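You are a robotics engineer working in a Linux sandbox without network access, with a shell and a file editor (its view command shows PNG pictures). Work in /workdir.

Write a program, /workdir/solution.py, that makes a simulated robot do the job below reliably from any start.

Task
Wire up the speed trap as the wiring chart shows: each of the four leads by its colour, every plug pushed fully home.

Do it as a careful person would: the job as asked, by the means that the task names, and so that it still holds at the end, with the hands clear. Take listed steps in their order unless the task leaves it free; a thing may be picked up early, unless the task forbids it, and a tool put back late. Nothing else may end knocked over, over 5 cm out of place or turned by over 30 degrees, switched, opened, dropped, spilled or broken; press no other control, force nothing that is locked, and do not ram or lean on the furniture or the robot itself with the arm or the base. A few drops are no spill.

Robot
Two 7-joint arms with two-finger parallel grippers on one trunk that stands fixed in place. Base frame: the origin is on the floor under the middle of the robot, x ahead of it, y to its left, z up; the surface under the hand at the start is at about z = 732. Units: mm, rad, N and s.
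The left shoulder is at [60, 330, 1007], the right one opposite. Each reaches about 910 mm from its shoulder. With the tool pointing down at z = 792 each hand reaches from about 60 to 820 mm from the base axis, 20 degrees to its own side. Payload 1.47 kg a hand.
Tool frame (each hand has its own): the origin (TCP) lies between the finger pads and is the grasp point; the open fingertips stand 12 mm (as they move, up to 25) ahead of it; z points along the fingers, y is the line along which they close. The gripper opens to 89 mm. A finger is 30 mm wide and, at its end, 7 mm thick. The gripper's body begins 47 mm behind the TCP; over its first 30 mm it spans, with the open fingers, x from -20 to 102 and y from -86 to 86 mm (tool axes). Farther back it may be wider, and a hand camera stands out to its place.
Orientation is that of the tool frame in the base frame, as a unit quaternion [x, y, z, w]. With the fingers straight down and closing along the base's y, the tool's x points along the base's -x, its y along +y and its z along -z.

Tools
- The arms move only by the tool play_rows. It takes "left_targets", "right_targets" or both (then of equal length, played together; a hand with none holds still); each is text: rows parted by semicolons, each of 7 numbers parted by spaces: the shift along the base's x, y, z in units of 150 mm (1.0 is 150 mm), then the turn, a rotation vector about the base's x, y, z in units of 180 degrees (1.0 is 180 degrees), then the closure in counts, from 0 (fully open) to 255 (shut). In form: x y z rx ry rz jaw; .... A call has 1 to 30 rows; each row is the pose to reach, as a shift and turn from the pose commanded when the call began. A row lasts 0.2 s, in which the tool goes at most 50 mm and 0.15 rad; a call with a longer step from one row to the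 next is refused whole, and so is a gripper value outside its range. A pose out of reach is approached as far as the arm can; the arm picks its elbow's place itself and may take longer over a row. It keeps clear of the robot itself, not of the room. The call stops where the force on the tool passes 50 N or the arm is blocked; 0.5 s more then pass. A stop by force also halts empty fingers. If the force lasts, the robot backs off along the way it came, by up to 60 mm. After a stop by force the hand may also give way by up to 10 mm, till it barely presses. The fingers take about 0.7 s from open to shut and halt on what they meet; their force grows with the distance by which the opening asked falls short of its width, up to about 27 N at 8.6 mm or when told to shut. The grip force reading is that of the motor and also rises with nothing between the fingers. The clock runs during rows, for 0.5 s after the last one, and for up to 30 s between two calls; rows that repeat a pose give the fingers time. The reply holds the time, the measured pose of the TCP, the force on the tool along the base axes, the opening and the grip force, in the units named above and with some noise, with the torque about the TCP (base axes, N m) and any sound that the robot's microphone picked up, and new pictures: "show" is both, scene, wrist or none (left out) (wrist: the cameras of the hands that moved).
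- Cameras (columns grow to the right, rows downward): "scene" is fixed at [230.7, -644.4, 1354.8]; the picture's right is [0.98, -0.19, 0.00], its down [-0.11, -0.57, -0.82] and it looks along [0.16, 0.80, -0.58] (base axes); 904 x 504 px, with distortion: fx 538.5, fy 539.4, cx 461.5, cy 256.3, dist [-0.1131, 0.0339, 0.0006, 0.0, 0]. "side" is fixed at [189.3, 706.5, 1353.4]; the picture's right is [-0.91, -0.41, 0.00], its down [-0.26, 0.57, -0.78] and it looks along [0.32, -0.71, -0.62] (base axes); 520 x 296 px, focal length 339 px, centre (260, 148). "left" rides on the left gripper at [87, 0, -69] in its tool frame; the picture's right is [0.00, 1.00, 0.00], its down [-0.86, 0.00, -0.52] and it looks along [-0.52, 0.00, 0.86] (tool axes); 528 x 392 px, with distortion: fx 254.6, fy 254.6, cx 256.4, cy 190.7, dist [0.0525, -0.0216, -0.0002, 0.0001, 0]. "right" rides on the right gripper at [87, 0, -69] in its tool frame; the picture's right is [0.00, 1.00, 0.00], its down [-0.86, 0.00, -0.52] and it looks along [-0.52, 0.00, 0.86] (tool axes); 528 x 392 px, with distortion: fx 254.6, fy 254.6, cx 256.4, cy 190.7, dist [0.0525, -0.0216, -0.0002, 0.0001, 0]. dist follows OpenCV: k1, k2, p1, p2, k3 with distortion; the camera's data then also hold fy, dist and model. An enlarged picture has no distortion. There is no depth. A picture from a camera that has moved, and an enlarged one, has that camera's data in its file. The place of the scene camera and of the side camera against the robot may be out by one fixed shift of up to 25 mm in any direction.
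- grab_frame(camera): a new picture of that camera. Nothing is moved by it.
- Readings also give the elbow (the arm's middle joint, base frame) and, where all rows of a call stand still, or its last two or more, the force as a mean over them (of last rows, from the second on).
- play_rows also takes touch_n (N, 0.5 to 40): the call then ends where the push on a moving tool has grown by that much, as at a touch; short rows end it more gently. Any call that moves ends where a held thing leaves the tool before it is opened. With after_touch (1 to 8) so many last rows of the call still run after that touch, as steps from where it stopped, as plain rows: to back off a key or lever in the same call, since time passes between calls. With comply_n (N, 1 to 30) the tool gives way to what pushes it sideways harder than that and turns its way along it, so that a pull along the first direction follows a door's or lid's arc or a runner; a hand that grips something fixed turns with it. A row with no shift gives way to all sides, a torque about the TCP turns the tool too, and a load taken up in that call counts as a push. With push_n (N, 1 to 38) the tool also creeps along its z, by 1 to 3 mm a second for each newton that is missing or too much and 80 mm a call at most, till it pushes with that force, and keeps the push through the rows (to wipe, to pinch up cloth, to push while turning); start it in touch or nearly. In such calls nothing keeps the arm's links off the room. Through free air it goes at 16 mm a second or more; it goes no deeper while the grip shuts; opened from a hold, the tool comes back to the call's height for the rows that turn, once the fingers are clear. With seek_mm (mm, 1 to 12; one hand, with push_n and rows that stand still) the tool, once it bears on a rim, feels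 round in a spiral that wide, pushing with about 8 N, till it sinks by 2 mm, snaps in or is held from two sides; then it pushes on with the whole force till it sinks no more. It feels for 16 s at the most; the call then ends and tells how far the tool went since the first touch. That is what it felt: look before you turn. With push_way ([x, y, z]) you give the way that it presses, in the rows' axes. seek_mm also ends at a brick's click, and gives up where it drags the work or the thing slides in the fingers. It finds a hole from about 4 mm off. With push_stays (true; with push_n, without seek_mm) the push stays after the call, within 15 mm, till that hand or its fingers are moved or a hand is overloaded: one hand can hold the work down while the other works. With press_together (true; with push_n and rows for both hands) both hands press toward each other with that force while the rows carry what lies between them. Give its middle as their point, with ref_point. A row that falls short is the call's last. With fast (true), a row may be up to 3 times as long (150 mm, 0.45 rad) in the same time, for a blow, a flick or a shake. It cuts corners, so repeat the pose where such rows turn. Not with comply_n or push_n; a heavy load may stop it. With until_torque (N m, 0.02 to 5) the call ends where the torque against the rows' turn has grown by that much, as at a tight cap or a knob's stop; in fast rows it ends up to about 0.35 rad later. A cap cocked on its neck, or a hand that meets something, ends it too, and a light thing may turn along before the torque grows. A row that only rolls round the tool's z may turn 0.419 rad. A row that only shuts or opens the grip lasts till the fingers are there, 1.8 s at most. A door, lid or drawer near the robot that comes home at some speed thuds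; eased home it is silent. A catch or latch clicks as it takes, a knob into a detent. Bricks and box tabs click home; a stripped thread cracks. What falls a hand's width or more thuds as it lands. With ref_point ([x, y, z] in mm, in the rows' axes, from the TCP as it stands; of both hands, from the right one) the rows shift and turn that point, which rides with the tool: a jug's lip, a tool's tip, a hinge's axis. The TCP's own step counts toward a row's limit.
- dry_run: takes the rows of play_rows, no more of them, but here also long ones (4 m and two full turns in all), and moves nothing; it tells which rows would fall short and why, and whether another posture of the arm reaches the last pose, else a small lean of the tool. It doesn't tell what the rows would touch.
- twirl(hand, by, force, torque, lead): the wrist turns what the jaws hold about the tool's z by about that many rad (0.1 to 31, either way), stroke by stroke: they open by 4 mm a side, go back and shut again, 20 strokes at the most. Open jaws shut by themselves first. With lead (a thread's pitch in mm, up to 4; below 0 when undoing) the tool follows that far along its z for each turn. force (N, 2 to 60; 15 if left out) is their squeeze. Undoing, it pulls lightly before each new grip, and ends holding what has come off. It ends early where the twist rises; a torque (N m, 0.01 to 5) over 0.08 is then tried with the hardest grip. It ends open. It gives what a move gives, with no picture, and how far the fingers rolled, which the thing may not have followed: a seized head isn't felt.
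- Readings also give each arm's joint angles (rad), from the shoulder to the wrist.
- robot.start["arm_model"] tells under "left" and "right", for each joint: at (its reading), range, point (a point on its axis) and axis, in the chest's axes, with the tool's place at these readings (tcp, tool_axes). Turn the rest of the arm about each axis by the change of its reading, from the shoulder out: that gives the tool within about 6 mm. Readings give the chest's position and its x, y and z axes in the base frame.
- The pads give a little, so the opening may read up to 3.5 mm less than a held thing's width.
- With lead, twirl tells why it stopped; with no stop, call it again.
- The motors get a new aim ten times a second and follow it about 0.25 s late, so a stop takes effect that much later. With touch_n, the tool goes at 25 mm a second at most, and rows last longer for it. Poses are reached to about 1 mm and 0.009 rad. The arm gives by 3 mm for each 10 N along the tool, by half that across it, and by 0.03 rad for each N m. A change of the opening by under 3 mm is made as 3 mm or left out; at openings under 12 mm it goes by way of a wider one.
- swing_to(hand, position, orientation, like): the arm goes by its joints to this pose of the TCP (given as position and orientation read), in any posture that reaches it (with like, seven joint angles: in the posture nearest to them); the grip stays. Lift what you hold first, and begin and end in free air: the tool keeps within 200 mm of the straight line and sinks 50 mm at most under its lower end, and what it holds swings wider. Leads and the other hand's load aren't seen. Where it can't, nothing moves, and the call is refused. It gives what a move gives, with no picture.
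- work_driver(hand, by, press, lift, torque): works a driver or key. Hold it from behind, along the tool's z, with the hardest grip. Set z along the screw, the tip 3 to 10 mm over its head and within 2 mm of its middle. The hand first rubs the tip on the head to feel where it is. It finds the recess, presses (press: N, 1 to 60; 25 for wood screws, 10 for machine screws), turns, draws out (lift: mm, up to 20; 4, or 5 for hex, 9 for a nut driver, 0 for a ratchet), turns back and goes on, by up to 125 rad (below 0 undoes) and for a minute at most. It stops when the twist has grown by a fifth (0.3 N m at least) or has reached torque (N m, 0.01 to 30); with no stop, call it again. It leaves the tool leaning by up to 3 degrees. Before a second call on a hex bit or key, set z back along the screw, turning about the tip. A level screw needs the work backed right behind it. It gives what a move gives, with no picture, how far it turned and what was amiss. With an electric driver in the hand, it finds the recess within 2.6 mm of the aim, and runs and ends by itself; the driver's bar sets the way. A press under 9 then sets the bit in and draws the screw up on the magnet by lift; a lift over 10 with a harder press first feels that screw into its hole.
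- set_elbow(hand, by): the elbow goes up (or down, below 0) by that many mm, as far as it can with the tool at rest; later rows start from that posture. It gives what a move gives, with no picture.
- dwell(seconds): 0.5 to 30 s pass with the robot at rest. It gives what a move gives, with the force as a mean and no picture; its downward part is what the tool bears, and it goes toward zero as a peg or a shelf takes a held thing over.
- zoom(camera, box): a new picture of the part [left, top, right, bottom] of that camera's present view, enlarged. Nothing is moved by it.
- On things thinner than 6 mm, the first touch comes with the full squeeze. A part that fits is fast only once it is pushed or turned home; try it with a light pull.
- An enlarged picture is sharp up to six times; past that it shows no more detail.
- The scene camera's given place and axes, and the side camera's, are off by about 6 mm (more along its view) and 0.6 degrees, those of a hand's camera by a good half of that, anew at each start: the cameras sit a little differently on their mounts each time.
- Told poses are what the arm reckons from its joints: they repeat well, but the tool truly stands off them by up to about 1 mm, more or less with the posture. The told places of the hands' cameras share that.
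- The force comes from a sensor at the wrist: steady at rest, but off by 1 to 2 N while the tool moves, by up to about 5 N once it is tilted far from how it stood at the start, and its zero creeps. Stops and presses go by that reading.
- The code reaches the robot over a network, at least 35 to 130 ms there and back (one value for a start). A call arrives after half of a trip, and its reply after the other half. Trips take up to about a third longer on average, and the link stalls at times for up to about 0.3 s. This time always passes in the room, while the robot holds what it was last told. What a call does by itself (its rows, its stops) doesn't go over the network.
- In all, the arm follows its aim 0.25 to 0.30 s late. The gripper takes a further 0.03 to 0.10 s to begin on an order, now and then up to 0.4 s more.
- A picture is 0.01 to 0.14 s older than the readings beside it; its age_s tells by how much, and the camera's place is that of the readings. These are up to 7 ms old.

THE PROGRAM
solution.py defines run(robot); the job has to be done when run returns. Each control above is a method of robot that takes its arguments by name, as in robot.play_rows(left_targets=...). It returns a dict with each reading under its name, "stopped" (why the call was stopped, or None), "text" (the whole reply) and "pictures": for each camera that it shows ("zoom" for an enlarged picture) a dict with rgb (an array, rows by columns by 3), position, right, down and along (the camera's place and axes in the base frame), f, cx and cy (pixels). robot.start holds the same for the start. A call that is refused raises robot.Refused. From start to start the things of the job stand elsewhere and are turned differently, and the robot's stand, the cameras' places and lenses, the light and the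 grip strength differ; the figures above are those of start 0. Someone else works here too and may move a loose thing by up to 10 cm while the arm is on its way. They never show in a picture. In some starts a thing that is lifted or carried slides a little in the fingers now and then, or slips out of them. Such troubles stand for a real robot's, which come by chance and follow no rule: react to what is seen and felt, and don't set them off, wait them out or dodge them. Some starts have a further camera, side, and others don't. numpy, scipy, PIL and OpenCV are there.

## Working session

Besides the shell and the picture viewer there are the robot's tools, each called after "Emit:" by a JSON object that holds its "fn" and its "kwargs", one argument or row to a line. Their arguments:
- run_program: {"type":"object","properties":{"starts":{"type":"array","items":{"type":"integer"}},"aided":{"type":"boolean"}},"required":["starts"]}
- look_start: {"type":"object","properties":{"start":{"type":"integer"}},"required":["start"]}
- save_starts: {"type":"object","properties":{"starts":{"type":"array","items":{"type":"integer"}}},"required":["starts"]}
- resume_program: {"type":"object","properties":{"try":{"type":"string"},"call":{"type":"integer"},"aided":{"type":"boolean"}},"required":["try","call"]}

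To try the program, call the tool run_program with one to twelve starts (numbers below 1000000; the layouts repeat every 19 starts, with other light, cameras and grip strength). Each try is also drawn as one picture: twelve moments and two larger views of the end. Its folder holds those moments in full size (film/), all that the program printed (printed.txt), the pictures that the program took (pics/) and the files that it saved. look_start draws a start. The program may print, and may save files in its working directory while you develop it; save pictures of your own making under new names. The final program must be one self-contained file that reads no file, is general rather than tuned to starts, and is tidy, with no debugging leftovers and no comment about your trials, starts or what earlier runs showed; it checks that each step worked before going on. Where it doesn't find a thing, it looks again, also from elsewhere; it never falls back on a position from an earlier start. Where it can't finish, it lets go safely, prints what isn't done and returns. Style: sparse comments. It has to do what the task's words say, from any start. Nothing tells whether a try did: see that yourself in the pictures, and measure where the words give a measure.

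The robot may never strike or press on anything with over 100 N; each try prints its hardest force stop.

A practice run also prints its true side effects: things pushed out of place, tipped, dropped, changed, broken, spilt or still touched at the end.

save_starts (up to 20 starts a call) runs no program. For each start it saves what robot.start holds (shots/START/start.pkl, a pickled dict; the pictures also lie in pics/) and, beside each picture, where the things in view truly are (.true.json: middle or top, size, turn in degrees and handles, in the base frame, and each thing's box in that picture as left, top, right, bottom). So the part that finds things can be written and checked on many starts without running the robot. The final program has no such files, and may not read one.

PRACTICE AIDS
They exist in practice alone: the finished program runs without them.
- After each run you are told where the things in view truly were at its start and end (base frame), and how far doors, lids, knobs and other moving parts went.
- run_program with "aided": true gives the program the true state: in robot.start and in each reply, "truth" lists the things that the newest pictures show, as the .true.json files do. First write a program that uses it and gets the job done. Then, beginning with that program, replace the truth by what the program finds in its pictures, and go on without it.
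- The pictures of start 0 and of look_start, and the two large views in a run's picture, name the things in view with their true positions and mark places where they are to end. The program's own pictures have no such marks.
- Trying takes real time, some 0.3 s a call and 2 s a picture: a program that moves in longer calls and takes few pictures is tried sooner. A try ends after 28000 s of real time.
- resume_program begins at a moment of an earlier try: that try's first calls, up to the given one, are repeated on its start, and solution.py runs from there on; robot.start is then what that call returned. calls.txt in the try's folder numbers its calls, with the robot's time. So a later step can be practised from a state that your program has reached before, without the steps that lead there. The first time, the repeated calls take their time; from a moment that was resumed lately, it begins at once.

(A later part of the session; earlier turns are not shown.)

```bash
cd /workdir && cat mk.sh && wc -l src/*.py && cat src/a_core.py && cat src/dbg.py
```

```text
#!/bin/bash
cd /workdir; cat src/[a-z]_*.py src/dbg.py $1 > solution.py; python3 -m py_compile solution.py
  293 src/a_core.py
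  146 src/b_panel.py
  334 src/c_leads.py
  213 src/d_room.py
   18 src/dbg.py
  452 src/e_bench.py
 1456 total
"""Wires up the speed trap.

The hand cameras find the sockets and leads. A plug that can't be gripped is first slid free with the
fingertips; then it is gripped from above, carried to its socket and pushed home.
"""
from collections import namedtuple

import cv2
import numpy as np
from scipy import ndimage as ndi
from scipy.optimize import least_squares
from scipy.sparse import coo_matrix
from scipy.sparse.csgraph import dijkstra
from scipy.spatial.transform import Rotation

X, Y, UP = np.eye(3)
DOWN = np.diag([-1.0, 1.0, -1.0])
SURFACE = 732.0

# The hand camera in the tool frame, as built.
MOUNT_AT = np.array([86.7, 0.0, -69.5])
MOUNT_AXES = np.array([[0.0, -0.8558, -0.5173], [1.0, 0.0, 0.0], [0.0, -0.5173, 0.8558]])
PICTURE = np.array([528, 392])
GIVE = np.array([0.42, 0.3, 0.25])  # how far the arm yields to a push, in mm/N


class Trouble(Exception):
    """A step didn't work out."""


def turn(vector):
    return Rotation.from_rotvec(vector).as_matrix()


def rx(angle):
    return turn(angle * X)


def ry(angle):
    return turn(angle * Y)


def rz(angle):
    return turn(angle * UP)


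def unit(v):
    return v / np.maximum(np.linalg.norm(v, axis=-1, keepdims=True), 1e-9)


def heading(v):
    return float(np.arctan2(v[1], v[0]))


def angle_between(a, b):
    return Rotation.from_matrix(a @ b.T).magnitude()


def between(a, b, share):
    """The pose that share of the way from a to b."""
    spin = Rotation.from_matrix(b[1] @ a[1].T).as_rotvec()
    return a[0] + share * (b[0] - a[0]), turn(share * spin) @ a[1]


def ramp(x, low, high):
    return np.clip((x - low) / (high - low), 0, 1)


def corners(xs, ys, zs):
    return np.array([[x, y, z] for x in xs for y in ys for z in zs], float)


def at_height(point, z):
    return np.array([point[0], point[1], z], float)


def counts(opening):
    """Closure count for an opening in mm."""
    return int(round(np.interp(opening, [0, 6, 12, 18.9, 26.1, 36.9, 54, 88.8],
                               [255, 240, 220, 200, 180, 150, 100, 0])))


def tips(opening):
    """How far the fingertips stand ahead of the TCP."""
    return np.sqrt(60 ** 2 - (opening / 2 - 7) ** 2) - 35


class Frame:
    """An upright frame, given in the base frame."""

    def __init__(self, origin=(0, 0, 0), yaw=0.0):
        self.origin, self.yaw, self.axes = np.array(origin, float), yaw, rz(yaw)

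    def base(self, local):
        return self.origin + np.asarray(local, float) @ self.axes.T

    def local(self, points):
        return (np.asarray(points, float) - self.origin) @ self.axes


class View:
    """A hand camera's picture, placed in a frame; fix is a shift and a turn of the camera in its own axes."""

    def __init__(self, picture, frame=Frame(), fix=np.zeros(6), opening=89.0):
        self.picture, self.rgb, self.opening = picture, picture["rgb"], opening
        u, _, v = np.linalg.svd(np.array([picture[k] for k in ("right", "down", "along")], float).T)
        self.told_axes = frame.axes.T @ u @ v
        self.told_at = frame.local(picture["position"])
        self.at = self.told_at + self.told_axes @ fix[:3]
        self.axes = self.told_axes @ turn(fix[3:])
        self.f = np.array([picture["f"], picture.get("fy", picture["f"])], float)
        self.centre = np.array([picture["cx"], picture["cy"]], float)
        self.dist = np.array(picture.get("dist", np.zeros(5)), float)

    def project(self, points):
        c = (np.asarray(points, float) - self.at) @ self.axes
        depth = np.maximum(c[..., 2], 1e-3)
        x, y = c[..., 0] / depth, c[..., 1] / depth
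        r = x * x + y * y
        if self.dist.any():
            k1, k2, p1, p2, k3 = self.dist
            g = 1 + r * (k1 + r * (k2 + r * k3))
            x, y = x * g + 2 * p1 * x * y + p2 * (r + 2 * x * x), y * g + p1 * (r + 2 * y * y) + 2 * p2 * x * y
        uv = np.stack([x, y], -1) * self.f + self.centre
        return np.where((r > 2.2)[..., None], -1e4, uv)

    def rays(self, uv):
        uv = np.asarray(uv, float)
        n = cv2.undistortPoints(((uv - self.centre) / self.f).reshape(-1, 1, 2), np.eye(3), self.dist)
        n = n.reshape(uv.shape)
        return unit(np.concatenate([n, np.ones_like(n[..., :1])], -1) @ self.axes.T)

    def on_level(self, uv, z):
        d = self.rays(uv)
        return self.at + d * ((z - self.at[2]) / np.minimum(d[..., 2], -1e-3))[..., None]

    def shade(self, solids):
        """The pixels that convex solids, given by their corners, cover."""
        mask = np.zeros(self.rgb.shape[:2], np.uint8)
        for points in solids:
            c = (points - self.at) @ self.axes
            uv = c[:, :2] / np.maximum(c[:, 2:], 10) * self.f + self.centre
            cv2.fillConvexPoly(mask, cv2.convexHull(np.round(uv).astype(np.int32)), 1)
        return mask > 0

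    def fingers(self, margin=1.5):
        """The pixels that the camera's own fingers cover."""
        axes, inner, tip = self.told_axes @ MOUNT_AXES.T, self.opening / 2, tips(self.opening)
        parts = [corners((-16 - margin, 16 + margin), (s * (inner - margin), s * (inner + thick + margin)), zs)
                 for s in (1, -1) for thick, zs in ((7, (tip + margin, tip - 12)), (14, (tip - 11, tip - 50)))]
        return self.shade([self.told_at + (p - MOUNT_AT) @ axes.T for p in parts])

    def sample(self, image, points, outside=0.0):
        """Values of an image at a 2-D array of points."""
        uv = self.project(points).astype(np.float32)
        return cv2.remap(image, uv[..., 0], uv[..., 1], cv2.INTER_LINEAR,
                         borderMode=cv2.BORDER_CONSTANT, borderValue=(outside,) * 4)


class Hand:
    """An arm with its camera. Poses and forces are in its frame: the units' frame, once it has seen them."""

    def __init__(self, robot, name):
        self.robot, self.name = robot, name
        self.side = 1 if name == "left" else -1
        self.jaw = 0
        self.frame, self.fix, self.sockets, self.socket_views = Frame(), np.zeros(6), None, []
        self.lens = robot.start["pictures"][name]
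        self.offsets, self.zero = [], np.zeros(3)
        self.read(robot.start)
        self.match(self.lens)

    def read(self, reply):
        get = lambda key: reply[f"{self.name}_{key}"]
        self.told_at = np.array(get("position"), float)
        self.told_axes = Rotation.from_quat(get("orientation")).as_matrix()
        self.told_force = np.array(get("contact_force"), float)
        self.opening = float(get("gripper_width"))
        self.squeeze = float(get("finger_force"))
        self.joints = np.array(get("joint angles"), float)

    def match(self, picture):
        """Ties the pose readings to the camera's place, by which everything is measured."""
        view = View(picture)
        self.offsets.append(self.told_at - view.at + view.axes @ MOUNT_AXES.T @ MOUNT_AT)
        self.bias = np.median(self.offsets, axis=0)

    @property
    def at(self):
        return self.frame.local(self.told_at - self.bias)

    @property
    def axes(self):
        return self.frame.axes.T @ self.told_axes

    @property
    def force(self):
        return (self.told_force - self.zero) @ self.frame.axes

    def tare(self):
        self.zero = self.told_force

    def look(self):
        picture = self.robot.grab_frame(camera=self.name)["pictures"][self.name]
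        self.match(picture)
        return View(picture, self.frame, self.fix, self.opening)

    def zoom(self, box):
        picture = self.robot.zoom(camera=self.name, box=[int(round(b)) for b in box])["pictures"]["zoom"]
        return View(picture, self.frame, self.fix, self.opening)

    def zoom_on(self, point, times):
        right, down, along = (self.told_axes @ MOUNT_AXES).T
        place = self.told_at - self.bias + self.told_axes @ MOUNT_AT
        camera = View({**self.lens, "position": place, "right": right, "down": down, "along": along},
                      self.frame, self.fix)
        half = PICTURE / times / 2
        uv = np.clip(camera.project(point), half, PICTURE - half)
        return self.zoom(np.r_[uv - half, uv + half])

    def rows(self, poses):
        steps = [np.r_[self.frame.axes @ (at - self.at) / 150,
                       self.frame.axes @ Rotation.from_matrix(axes @ self.axes.T).as_rotvec() / np.pi]
                 for at, axes in poses]
        return ";".join(" ".join(f"{v:.6f}" for v in step) + f" {self.jaw}" for step in steps)

    def can_reach(self, poses):
        reply = self.robot.dry_run(**{f"{self.name}_targets": self.rows(poses)})
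        dbg("    dry", self.name, np.round(poses[-1][0]), {k: v for k, v in reply.items() if "short" in k})  #DBG
        return not reply.get(f"{self.name} hand would fall short")

    def go(self, at=None, axes=None, **options):
        return move({self: (self.at if at is None else at, self.axes if axes is None else axes)}, **options)

    def swing(self, at, axes, like):
        """Goes to a pose by the joints, into the posture nearest to like; tells whether there was a way."""
        turned = Rotation.from_matrix(self.frame.axes @ axes).as_quat()
        try:
            self.read(self.robot.swing_to(hand=self.name, position=self.frame.base(at).tolist(),
                                          orientation=turned.tolist(), like=list(like)))
        except self.robot.Refused:
            dbg("    swing refused", self.name, self.joints)  #DBG
            return False
        dbg("    swing", self.name, self.joints)  #DBG
        return True

    def relax(self):
        """Gives way until nothing pushes on the tool any more."""
        for _ in range(5):
            if np.linalg.norm(self.force) < 2:
                break
            self.go(self.at + GIVE * self.force)

    def reach(self, at, axes=None, **options):
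        """As go, but the pose has to be reached."""
        axes = self.axes if axes is None else axes
        self.go(at, axes, **options)
        self.expect(at, axes)

    def expect(self, at, axes):
        if np.linalg.norm(at - self.at) > 6 or angle_between(axes, self.axes) > 0.06:
            raise Trouble(f"the {self.name} hand fell short")


def move(goals, step=45.0, spin=0.14, hold=0, opening=None, **options):
    """Moves one or both hands straight to their poses and returns the last reply."""
    starts = {h: (h.at, h.axes) for h in goals}
    n = max(1, *(int(np.ceil(max(np.linalg.norm(at - h.at) / step, angle_between(axes, h.axes) / spin)))
                 for h, (at, axes) in goals.items()))
    shares = [min(k / n, 1.0) for k in range(1, n + hold + 1)]
    for first in range(0, len(shares), 28):
        targets = {}
        for h, goal in goals.items():
            if opening is not None:
                h.jaw = counts(opening)
            targets[f"{h.name}_targets"] = h.rows([between(starts[h], goal, s) for s in shares[first:first + 28]])
        reply = next(iter(goals)).robot.play_rows(**targets, **options)
        for h in goals:
            h.read(reply)
            dbg_move(h, goals[h], reply)  #DBG
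        if reply["stopped"]:
            break
    return reply


def heard_snap(reply):
    return any("snap" in line for line in reply["text"].splitlines() if line.startswith("heard"))


def aim(target, distance, axes, row=150):
    """The tool pose with these axes whose camera sees the target at that distance and picture row."""
    ray = axes @ MOUNT_AXES @ unit(np.array([0.0, (row - 191) / 255, 1.0]))
    return target - distance * ray - axes @ MOUNT_AT, axes


import pickle, time  #DBG
def dbg(*a):  #DBG
    print(*a, file=open("log.txt", "a"))  #DBG
def dbg_move(h, goal, o):  #DBG
    dbg("   ", h.name[0], np.round(goal[0], 1), "off", np.round(h.at - goal[0], 1), round(angle_between(goal[1], h.axes), 3), "w", h.opening, h.squeeze, "F", h.force, "j7", h.joints[6], (o["stopped"] or "")[:110], "t", o["clock"], [l for l in o["text"].split("\n") if not l.startswith(("left", "right", "chest", "clock", "stop"))] or "")  #DBG
_N = [0]  #DBG
def dbg_save(tag, **data):  #DBG
    _N[0] += 1  #DBG
    pickle.dump(data, open(f"d{_N[0]:03d}_{tag}.pkl", "wb"))  #DBG
    dbg(f"saved d{_N[0]:03d}_{tag}")  #DBG
def dbg_views(views):  #DBG
    return [dict(vars(v)) for v in views]  #DBG
def dbg_leads(b, seen):  #DBG
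    for c, l in b.leads.items():  #DBG
        dbg("  ", c, round(float(l.score), 1), len(l.cable) * 3, *[p and (("HOME", round(float(seen.likeness(c, p.shoulder[None], p.way[None])[0]), 2)) if k < l.homed else (np.round(p.point(-14.0)).astype(int).tolist(), round(np.degrees(heading(p.way))), round(p.score, 2))) for k, p in enumerate(l.plugs)])  #DBG
    pickle.dump({c: (l.cable, [p and vars(p) for p in l.plugs], l.homed) for c, l in b.leads.items()}, open(f"d{_N[0]:03d}_leads.pkl", "wb"))  #DBG
```

```bash
cd /workdir && cat src/e_bench.py
```

```text
WIRING = {"black": ("battery OUT", "timer POWER"), "red": ("timer COIL", "trap COIL"),
          "yellow": ("timer START", "trap GATE A"), "blue": ("timer STOP", "trap GATE B")}
COLOUR_OF = {socket: colour for colour, pair in WIRING.items() for socket in pair}
# From the short loops outward, so that no loose plug ends up under a finished lead.
STAGE = {"battery OUT": 0, "timer POWER": 0, "trap COIL": 1, "timer COIL": 1,
         "trap GATE A": 2, "trap GATE B": 2, "timer STOP": 3, "timer START": 4}
HOVER = 165.0  # TCP height at which the fingers clear the units
CARRY = 85.0
SNAG = 5.0  # a push of so many newtons on a hand that moves through the air means that a cable is caught
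HELD = np.array([GRIP_BACK, 0, -GRIP_DEPTH])  # from the TCP to the shoulder of a plug held toward its socket
PARKED = (0.2, -0.77, -0.43, 2.47, -0.3, 1.4, -2.8)  # joint angles with the elbow up and room to turn either way
MOST_EFFORT = 16  # shifts and setbacks for one plug before it is given up
# Camera places for a survey: how far back from the units, and how far out to the side.
VANTAGES = (((290, 10), (150, 90), (60, -20)), ((240, 70), (180, -20), (80, 60)), ((270, -20), (200, 110), (110, 20)))


class Blocked(Trouble):
    """A plug can't be taken where it lies."""


def camera_pose(place, target, row):
    """The tool pose whose camera stands at place and has the target in that row of its picture."""
    sight = target - place
    axes = (rx(np.arctan2(sight[1], np.hypot(sight[0], sight[2])))
            @ ry(0.544 + np.arctan((row - 191) / 255) - np.arctan2(sight[0], -sight[2])) @ DOWN)
    return aim(target, np.linalg.norm(sight), axes, row)


def in_socket(socket):
    return Plug(COLOUR_OF[socket], [0, SOCKETS[socket], SOCKET_HEIGHT], X, 1.0)


def pin_showing(seen, socket):
    """How far a plug stands out of its socket, by the step at the back of its body; None if there is no plug."""
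    plug = in_socket(socket)
    stations = np.array([(-BODY + s, y) for s in (1.2, 3, -1.2, -3) for y in (-5, 5)]
                        + [(-BODY + s, y) for s in (4, 9) for y in (-4.8, 4.8, -7.3, 7.3)])
    weights = np.r_[[1 / 4] * 4, [-1 / 4] * 4, [1 / 4, 1 / 4, -1 / 4, -1 / 4] * 2]
    out, aside = (a.ravel() for a in np.meshgrid(np.arange(-2, 15, 0.25), np.arange(-3.5, 3.6, 0.5)))
    shoulders = plug.shoulder + np.c_[-out, aside, 0 * out]
    scores = seen.mean(plug.colour, shoulders, np.tile(X, (len(out), 1)), stations) @ weights
    edge = scores > 0.97 * scores.max()
    dbg("  seat", socket, [round(out[edge].mean(), 1), round(aside[edge].mean(), 1)], round(scores.max(), 2)) if edge.any() else 0  #DBG
    return out[edge].mean() if scores.max() > 0.8 else None


class Bench:
    """The two hands and what is known of the leads."""

    def __init__(self, robot):
        self.robot = robot
        self.hands = [Hand(robot, "left"), Hand(robot, "right")]
        self.leads = {}
        self.home = set()
        self.blocked = set()
        self.setbacks = dict.fromkeys(STAGE, 0)
        self.shifted = {socket: [] for socket in STAGE}
        self.put_back = None

    def park(self, *hands):
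        """Takes hands up and aside, and undoes the drift of their elbows."""
        poses = {h: (h.frame.local([320, h.side * 440, 1020]), h.frame.axes.T @ rz(0.4 * h.side) @ DOWN)
                 for h in hands or self.hands}
        away = {h: pose for h, pose in poses.items() if np.linalg.norm(pose[0] - h.at) > 10}
        if away:
            move(away)
        for hand, (at, axes) in poses.items():
            for offset in (0 * X, 30 * UP, 30 * X):
                if abs(hand.joints - PARKED).max() < 0.5 or hand.swing(at + offset, axes, PARKED):
                    break

    def approach(self, hand, at, axes, opening):
        for _ in range(2):
            if angle_between(axes, hand.axes) > 2.4:
                hand.go(axes=rz(1.5 * hand.side) @ hand.axes)
        hand.reach(at, axes, hold=1, opening=opening)

    def find_units(self):
        rough = rough_panel([View(h.lens) for h in self.hands])
        for x, y in ((330, 200), (400, 130), (300, 280)):
            if rough is None:
                move({h: (np.array([x, h.side * y, 1080]), ry(-0.2) @ DOWN) for h in self.hands}, hold=2, opening=89)
                rough = rough_panel([h.look() for h in self.hands])
        if rough is None:
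            raise Trouble("the timer isn't seen")
        for hand, other in (self.hands, self.hands[::-1]):
            self.park(other)
            calibrate(hand, rough)
        self.survey()
        for hand in self.hands:
            self.park()
            self.feel_table(hand)

    def feel_table(self, hand):
        """Touches the table where it is bare, to tie the camera's heights to the fingertips."""
        places = corners(np.arange(-220, -70, 10), np.arange(-330, 160, 10), [TIPS])
        balls = np.vstack([lead.balls() for lead in self.leads.values()] + [NOTHING])
        room = np.min([finger_room(places, DOWN, GRIP_OPENING, balls), arm_room(hand, places)], axis=0)
        at = places[np.argmax(np.minimum(room, 25) - 0.01 * abs(places[:, 1] + 80 - 110 * hand.side))]
        hand.go(at + 80 * UP, DOWN, hold=1, opening=GRIP_OPENING)
        hand.go(at + 14 * UP, DOWN, step=25, hold=1)
        touched = hand.go(at - 8 * UP, DOWN, step=2, touch_n=2.5)["stopped"]
        floor = hand.frame.base(hand.at)[2] - TIPS - 0.2
        dbg("FELT", hand.name, np.round(at), round(hand.at[2] - TIPS, 1), round(floor, 1))  #DBG
        hand.go(at + 175 * UP)
        if touched and abs(floor - hand.frame.origin[2]) < 6:
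            fit_hand(hand, hand.frame, hand.fix, floor)

    def survey(self, vantage=0):
        """Finds all leads anew."""
        views = []
        for back, aside in VANTAGES[vantage % len(VANTAGES)]:
            goals = {}
            for hand in self.hands:
                y = -150 + hand.side * 150
                goals[hand] = camera_pose(np.array([-back, y + hand.side * aside, 345]), np.array([-140, y, 0]), 120)
            move(goals, hold=2, opening=89)
            views += [hand.zoom([76, 0, 436, 270]) for hand in self.hands]
        dbg_save("survey", views=dbg_views(views), home=self.home, frames=[vars(h.frame) for h in self.hands])  #DBG
        seen = Seen(views, np.array([-140, -150, 0]))
        for socket in STAGE:
            plug = in_socket(socket)
            likeness = seen.likeness(plug.colour, plug.shoulder[None], X[None])[0]
            dbg("TROUBLE not home any more", socket) if socket in self.home and likeness < 0.15 else 0  #DBG
            dbg("  empty", socket, round(likeness, 2)) if socket not in self.home and likeness > 0.1 else 0  #DBG
            if likeness < 0.15:
                self.home.discard(socket)
            elif likeness > 0.5:
                self.home.add(socket)
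        volume = seen.volume()
        leads = {c: find_lead(seen, volume[..., k], c, [in_socket(s) for s in WIRING[c] if s in self.home])
                 for k, c in enumerate(COLOURS)}
        self.leads = {c: lead for c, lead in leads.items() if lead}
        dbg_leads(self, seen)  #DBG

    def look_for_leads(self, vantage):
        """Surveys the table, and does so again from elsewhere if a plug isn't seen."""
        for k in range(len(VANTAGES)):
            self.survey(vantage + k)
            if len(self.leads) == len(COLOURS) and all(all(lead.plugs) for lead in self.leads.values()):
                return
            if k and len(self.leads) == len(COLOURS):
                return

    def end_for(self, socket):
        """The loose end that is to go into a socket, or None if its lead isn't seen."""
        lead = self.leads.get(COLOUR_OF[socket])
        if lead is None:
            return None
        side = 1 if WIRING[lead.colour][0] == socket else -1
        k = 1 if lead.homed else int(side * (lead.cable[-1, 1] - lead.cable[0, 1]) > 0)
        return End(lead, k, socket, self.leads.values(), self.hands)

    def hand_for(self, end):
        """A hand that can take the plug to its socket, or None."""
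        over = at_height(end.at, HOVER)
        for hand in sorted(end.takers, key=lambda h: -twist(h, heading(end.way))):
            halfway = rz(hand.side * twist(hand, heading(end.way)) / 2) @ DOWN
            poses = [(over, halfway), (over, end.axes), (end.at, end.axes), (end.hole - HELD, DOWN)]
            if arm_room(hand, end.at) > 0 and hand.can_reach(poses):
                return hand
        return None

    def close_look(self, hand, end):
        """The plug, measured again from close by; the hand ends over it."""
        middle = end.plug.point(-13.0)
        side = end.side * (1 if end.side[:2] @ (np.array([-120, -100]) - middle[:2]) > 0 else -1)
        self.approach(hand, at_height(end.at, HOVER) + 75 * side, end.axes, GRIP_OPENING)
        views = [hand.zoom_on(middle, 3.5)]
        hand.reach(at_height(end.at, max(CARRY, end.at[2] + 45)), end.axes, hold=2)
        views.append(hand.zoom_on(middle, 3))
        dbg_save("close", views=dbg_views(views), plug=vars(end.plug))  #DBG
        seen = Seen(views, middle)
        colour, yaws = end.plug.colour, heading(end.way) + np.radians(np.arange(-9, 10, 3))
        plug = seen.settle(seen.search(colour, middle, 4, yaws, slopes=[end.plug.way[2]], step=1))
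        dbg("  close", np.round(plug.point(-13.0) - middle, 1), np.round(plug.point(-13.0), 1), np.round(plug.way, 2), round(plug.score, 2))  #DBG
        if plug.score < (0.45 if colour == "black" else 0.7):
            raise Trouble(f"the {colour} plug isn't where it was")
        if RADIUS < plug.point(-13.0)[2] < 10 and abs(plug.way[2]) < 0.13:
            return seen.refine(plug, level=RADIUS)
        return plug

    def grasp(self, hand, at, axes, slack):
        """Comes down to a grip, no more than slack short of it, and shuts the fingers."""
        lying = at[2] < TIPS + 3.5
        hand.reach(at + 14 * UP, axes, step=25, hold=1)
        hand.go(at_height(at, TIPS - 4) if lying else at, axes, step=2, touch_n=2.5)
        dbg("  touch", round(hand.at[2] - TIPS, 1), np.round(hand.at - at, 1))  #DBG
        if hand.at[2] > max(at[2], TIPS + 0.5) + slack:
            raise Blocked("something lies under the fingers")
        if lying:
            hand.go(hand.at + 0.5 * UP)
        hand.tare()
        self.put_back = hand.at, hand.axes
        hand.go(hold=3, opening=0)

    def pick(self, hand, end):
        plug = self.close_look(hand, end)
        pitch = np.arcsin(plug.way[2])
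        at, axes = grip_pose(plug, pitch if abs(pitch) > 0.13 else 0.0)
        if unit_room(at, axes, GRIP_OPENING) < 2:
            raise Blocked("the plug is too near the units")
        self.grasp(hand, at, axes, 2.0)
        if hand.opening > 13:
            raise Blocked("the fingers caught more than the plug")
        self.check_grip(hand)

    def check_grip(self, hand):
        if not 10.5 < hand.opening < 13.5:
            raise Trouble("the plug isn't between the fingers")

    def carry(self, hand, at, axes, hold=0):
        stopped = hand.go(at, axes, step=10, spin=0.1, hold=hold, touch_n=SNAG)["stopped"]
        self.check_grip(hand)
        if stopped:
            raise Blocked("the cable is caught")
        hand.expect(at, axes)

    def bring(self, hand, socket):
        """Carries the held plug to its socket and feels its pin into the hole."""
        before = hand.sockets[socket] - HELD - (PIN[COLOUR_OF[socket]] + 6) * X + UP  # a push makes the hand sag
        self.carry(hand, at_height(hand.at, CARRY), hand.axes)
        self.carry(hand, at_height(before - 15 * X, CARRY), DOWN)
        self.carry(hand, before, DOWN, hold=2)
        view = hand.zoom_on(before + HELD - 6 * X, 4)  #DBG
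        dbg_save("held", views=dbg_views([view]), pose=(hand.at, hand.axes), colour=COLOUR_OF[socket])  #DBG
        hand.tare()
        hand.go(before + 13 * X, DOWN, step=1.5, touch_n=2.5)
        dbg("  contact", np.round(hand.at - hand.sockets[socket] + HELD, 1))  #DBG
        reply = hand.go(hold=9, push_n=5, seek_mm=4, push_way=hand.frame.axes[:, 0].tolist())
        dbg("  pushed", np.round(hand.at - hand.sockets[socket] + HELD, 1), round(angle_between(hand.axes, DOWN), 2))  #DBG
        return heard_snap(reply)

    def press(self, hand, socket):
        """Pushes the held plug straight on, giving way to the sides; tells whether it snapped in."""
        for _ in range(18):
            if hand.force[0] < -26 or hand.at[0] > hand.sockets[socket][0] - 17:
                break
            if heard_snap(hand.go(hand.at + np.r_[2.0, np.clip(0.7 * GIVE * hand.force, -1, 1)[1:]])):
                return True
            dbg("     F", np.round(hand.force, 1), np.round(hand.at - hand.sockets[socket] + HELD, 1))  #DBG
        return False

    def seat(self, hand, socket, snapped=False):
        """Pushes the held plug home and lets go of it, or else draws it out again."""
        snapped = snapped or self.press(hand, socket)
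        if snapped:
            hand.go(hand.at + np.clip(0.4 * (hand.force[0] + 15), 0, 4) * X)
        dbg("  pushed", np.round(hand.at - hand.sockets[socket] + HELD, 1), np.round(hand.force), "snap" if snapped else "")  #DBG
        hand.relax()
        if not snapped:
            hand.go(hand.at - 24 * X, step=4)
            raise Trouble("the plug didn't go home")
        self.home.add(socket)
        hand.go(hold=2, opening=GRIP_OPENING)
        hand.go(hand.at + 30 * UP - 3 * X, step=10)

    def lay_down(self, hand):
        at, axes = self.put_back
        if np.linalg.norm(hand.at - at) > 10:
            hand.go(at_height(hand.at, CARRY), step=10, touch_n=SNAG)
            caught = hand.go(at_height(at, CARRY), axes, step=10, spin=0.1, touch_n=SNAG)["stopped"]
            dbg("  caught", 0, 0) if caught else 0  #DBG
            hand.go(at_height(hand.at, at[2]) if caught else at, step=5, touch_n=3)
        hand.relax()
        hand.go(hold=2, opening=max(hand.opening + 8, 14))

    def let_go(self, hand):
        """Lays down what the hand holds, and lifts the hand clear without taking a cable along."""
        if hand.jaw == counts(0) and hand.opening > 0.8:
            self.lay_down(hand)
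        for _ in range(4):
            if hand.at[2] > 170 or not hand.go(at_height(hand.at, 180), step=10, touch_n=SNAG - 1)["stopped"]:
                return
            dbg("TROUBLE hooked", np.round(hand.force, 1))  #DBG
            toward = unit(hand.force * [1, 1, 0]) * 12
            hand.go(at_height(hand.at + toward, max(hand.at[2] - 30, TIPS + 12)), step=5, touch_n=SNAG)
            hand.go(hold=2, opening=max(hand.opening + 6, 16))
        hand.go(at_height(hand.at, 180), step=10)

    def plug_in(self, hand, end):
        try:
            self.pick(hand, end)
            if np.linalg.norm(hand.at + HELD + 6 * X - hand.sockets[end.socket]) < 8:
                self.put_back = np.array([-110, hand.at[1], TIPS + 1]), DOWN
                self.seat(hand, end.socket)
            else:
                self.seat(hand, end.socket, self.bring(hand, end.socket))
        finally:
            self.let_go(hand)

    def reseat(self, hand, socket, gap):
        """Grips a plug that stands out of its socket and pushes it home."""
        at = hand.sockets[socket] - HELD - gap * X
        self.park()
        self.approach(hand, at_height(at, HOVER), DOWN, GRIP_OPENING)
        try:
            self.grasp(hand, at, DOWN, 2.0)
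            self.check_grip(hand)
            self.home.discard(socket)
            self.put_back = np.array([-110, at[1], TIPS + 1]), DOWN
            self.seat(hand, socket)
        finally:
            self.let_go(hand)

    def free(self, end):
        """Moves a plug to a place where it can be gripped."""
        tried = self.shifted[end.socket]
        urge = self.setbacks[end.socket] + max(len(tried) - 1, 0)

        def cost(new):
            alike = [old for old in tried[-3:] if bool(old.opening) == bool(new.opening)]
            return new.cost + sum(5 + 12 * (np.linalg.norm(old.at - new.at) < 12) for old in alike)

        for shift in sorted([*end.lifts(urge), *end.slides(urge)], key=cost)[:12]:
            places = [at_height(shift.at, HOVER), shift.at] + [shift.at + step for step in shift.path]
            if shift.cost < 1e3 and shift.hand.can_reach([(place, shift.axes) for place in places]):
                dbg("LIFT" if shift.opening else "SLIDE", end.socket, shift.hand.name, round(shift.cost), shift.opening, np.round(shift.at), np.round(shift.path).tolist())  #DBG
                tried.append(shift)
                self.blocked.discard(end.socket)
                self.approach(shift.hand, places[0], shift.axes, shift.opening)
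                try:
                    return self.lift(shift) if shift.opening else self.drag(shift)
                finally:
                    self.let_go(shift.hand)
        raise Trouble(f"there is no way to free the {end.plug.colour} plug")

    def lift(self, shift):
        hand = shift.hand
        self.grasp(hand, shift.at, shift.axes, 4.5)
        dbg("  held", hand.opening, 0)  #DBG
        if not 0.8 < hand.opening < shift.opening - 6.5:
            raise Trouble("the fingers didn't close on the lead")
        self.put_back = shift.at + shift.path[0], shift.axes

    def drag(self, shift):
        hand, at, axes = shift.hand, shift.at, shift.axes
        hand.reach(at + 22 * UP, axes, step=30, hold=1)
        hand.tare()
        hand.go(at - 6 * UP, axes, step=2.5, touch_n=2.5)
        dbg("  touch", round(hand.at[2] - at[2], 1))  #DBG
        if hand.at[2] > at[2] + 6:
            raise Trouble("the fingertips didn't land on the cable")
        for step in shift.path:
            if hand.go(at_height(at + step, hand.at[2]), axes, step=5, push_n=4, touch_n=SNAG + 1, hold=1)["stopped"]:
                hand.relax()
                raise Trouble("the cable is caught")

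    def effort(self, socket):
        return self.setbacks[socket] + len(self.shifted[socket])

    def open_sockets(self):
        return [s for s in STAGE if s not in self.home and self.effort(s) < MOST_EFFORT]

    def choose(self):
        """The next end to see to, and the hand that can plug it in (None if it has to be freed first)."""
        ends = [end for end in map(self.end_for, self.open_sockets()) if end]
        if not ends:
            for socket in self.open_sockets():
                self.setbacks[socket] += MOST_EFFORT // 2
            raise Trouble("no loose lead is seen")
        rank = {end: STAGE[end.socket] + self.effort(end.socket) // 6 + 0.5 * end.folds() for end in ends}
        ends = sorted((e for e in ends if rank[e] == min(rank.values())), key=lambda e: self.effort(e.socket))
        for end in ends:
            dbg("  room", end.socket, np.round(end.rooms(end.at, end.near)), end.socket in self.blocked)  #DBG
            if end.ready() and end.socket not in self.blocked:
                hand = self.hand_for(end)
                if hand:
                    return end, hand
                self.setbacks[end.socket] += 1
        return ends[0], None

    def step(self):
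        """Plugs one end in, or makes room for that."""
        self.park()
        end, hand = self.choose()
        try:
            if hand:
                dbg("PLUG", end.socket, hand.name)  #DBG
                self.plug_in(hand, end)
            else:
                self.free(end)
        except (Trouble, self.robot.Refused) as trouble:
            self.setbacks[end.socket] += 1
            if hand and (isinstance(trouble, Blocked) or self.setbacks[end.socket] % 2 == 0):
                self.blocked.add(end.socket)
            raise

    def plug_all(self):
        vantage = 0
        for _ in range(len(STAGE) * MOST_EFFORT):
            if not self.open_sockets():
                break
            self.look_for_leads(vantage)
            try:
                self.step()
            except (Trouble, self.robot.Refused) as trouble:
                print(f"Trying again: {trouble}.")
                dbg("TROUBLE", trouble)  #DBG
                vantage += 1
            else:
                vantage = 0

    def gaps(self):
        """How far each plug stands out of its socket as seen from above, and the hand that saw it."""
        gaps = {}
        for hand, groups in zip(self.hands, (((158, 84), (0, -42)), ((-240, -320), (-84, -165)))):
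            self.park()
            for group in groups:
                hand.go(np.array([45, np.mean(group), 185]), DOWN, hold=2, opening=89)
                for socket in (s for s in STAGE if SOCKETS[s] in group):
                    back = in_socket(socket).point(-BODY)
                    view = hand.zoom_on(back, 4)
                    dbg_save("seat", views=dbg_views([view]), socket=socket)  #DBG
                    gaps[socket] = pin_showing(Seen([view], back), socket), hand
        return gaps

    def wire_up(self):
        """Does the job; returns the sockets that have no plug fully home in them."""
        self.find_units()
        for rounds_left in (2, 1, 0):
            self.plug_all()
            faults = {s: (gap, hand) for s, (gap, hand) in self.gaps().items() if gap is None or gap > 2.5}
            if not faults or not rounds_left:
                return list(faults)
            for socket, (gap, hand) in faults.items():
                dbg("RESEAT", socket, gap)  #DBG
                try:
                    if gap is None:
                        self.home.discard(socket)
                    else:
                        self.reseat(hand, socket, gap)
                except Trouble as trouble:
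                    print(f"Trying again: {trouble}.")


def run(robot):
    bench = Bench(robot)
    try:
        undone = bench.wire_up()
    except (Trouble, robot.Refused) as trouble:
        print(f"Giving up: {trouble}.")
        undone = [socket for socket in STAGE if socket not in bench.home]
    for hand in bench.hands:
        bench.let_go(hand)
    bench.park()
    for socket in undone:
        print(f"Not done: the {COLOUR_OF[socket]} plug isn't home in {socket}.")
    if not undone:
        print("All four leads are plugged in.")
```

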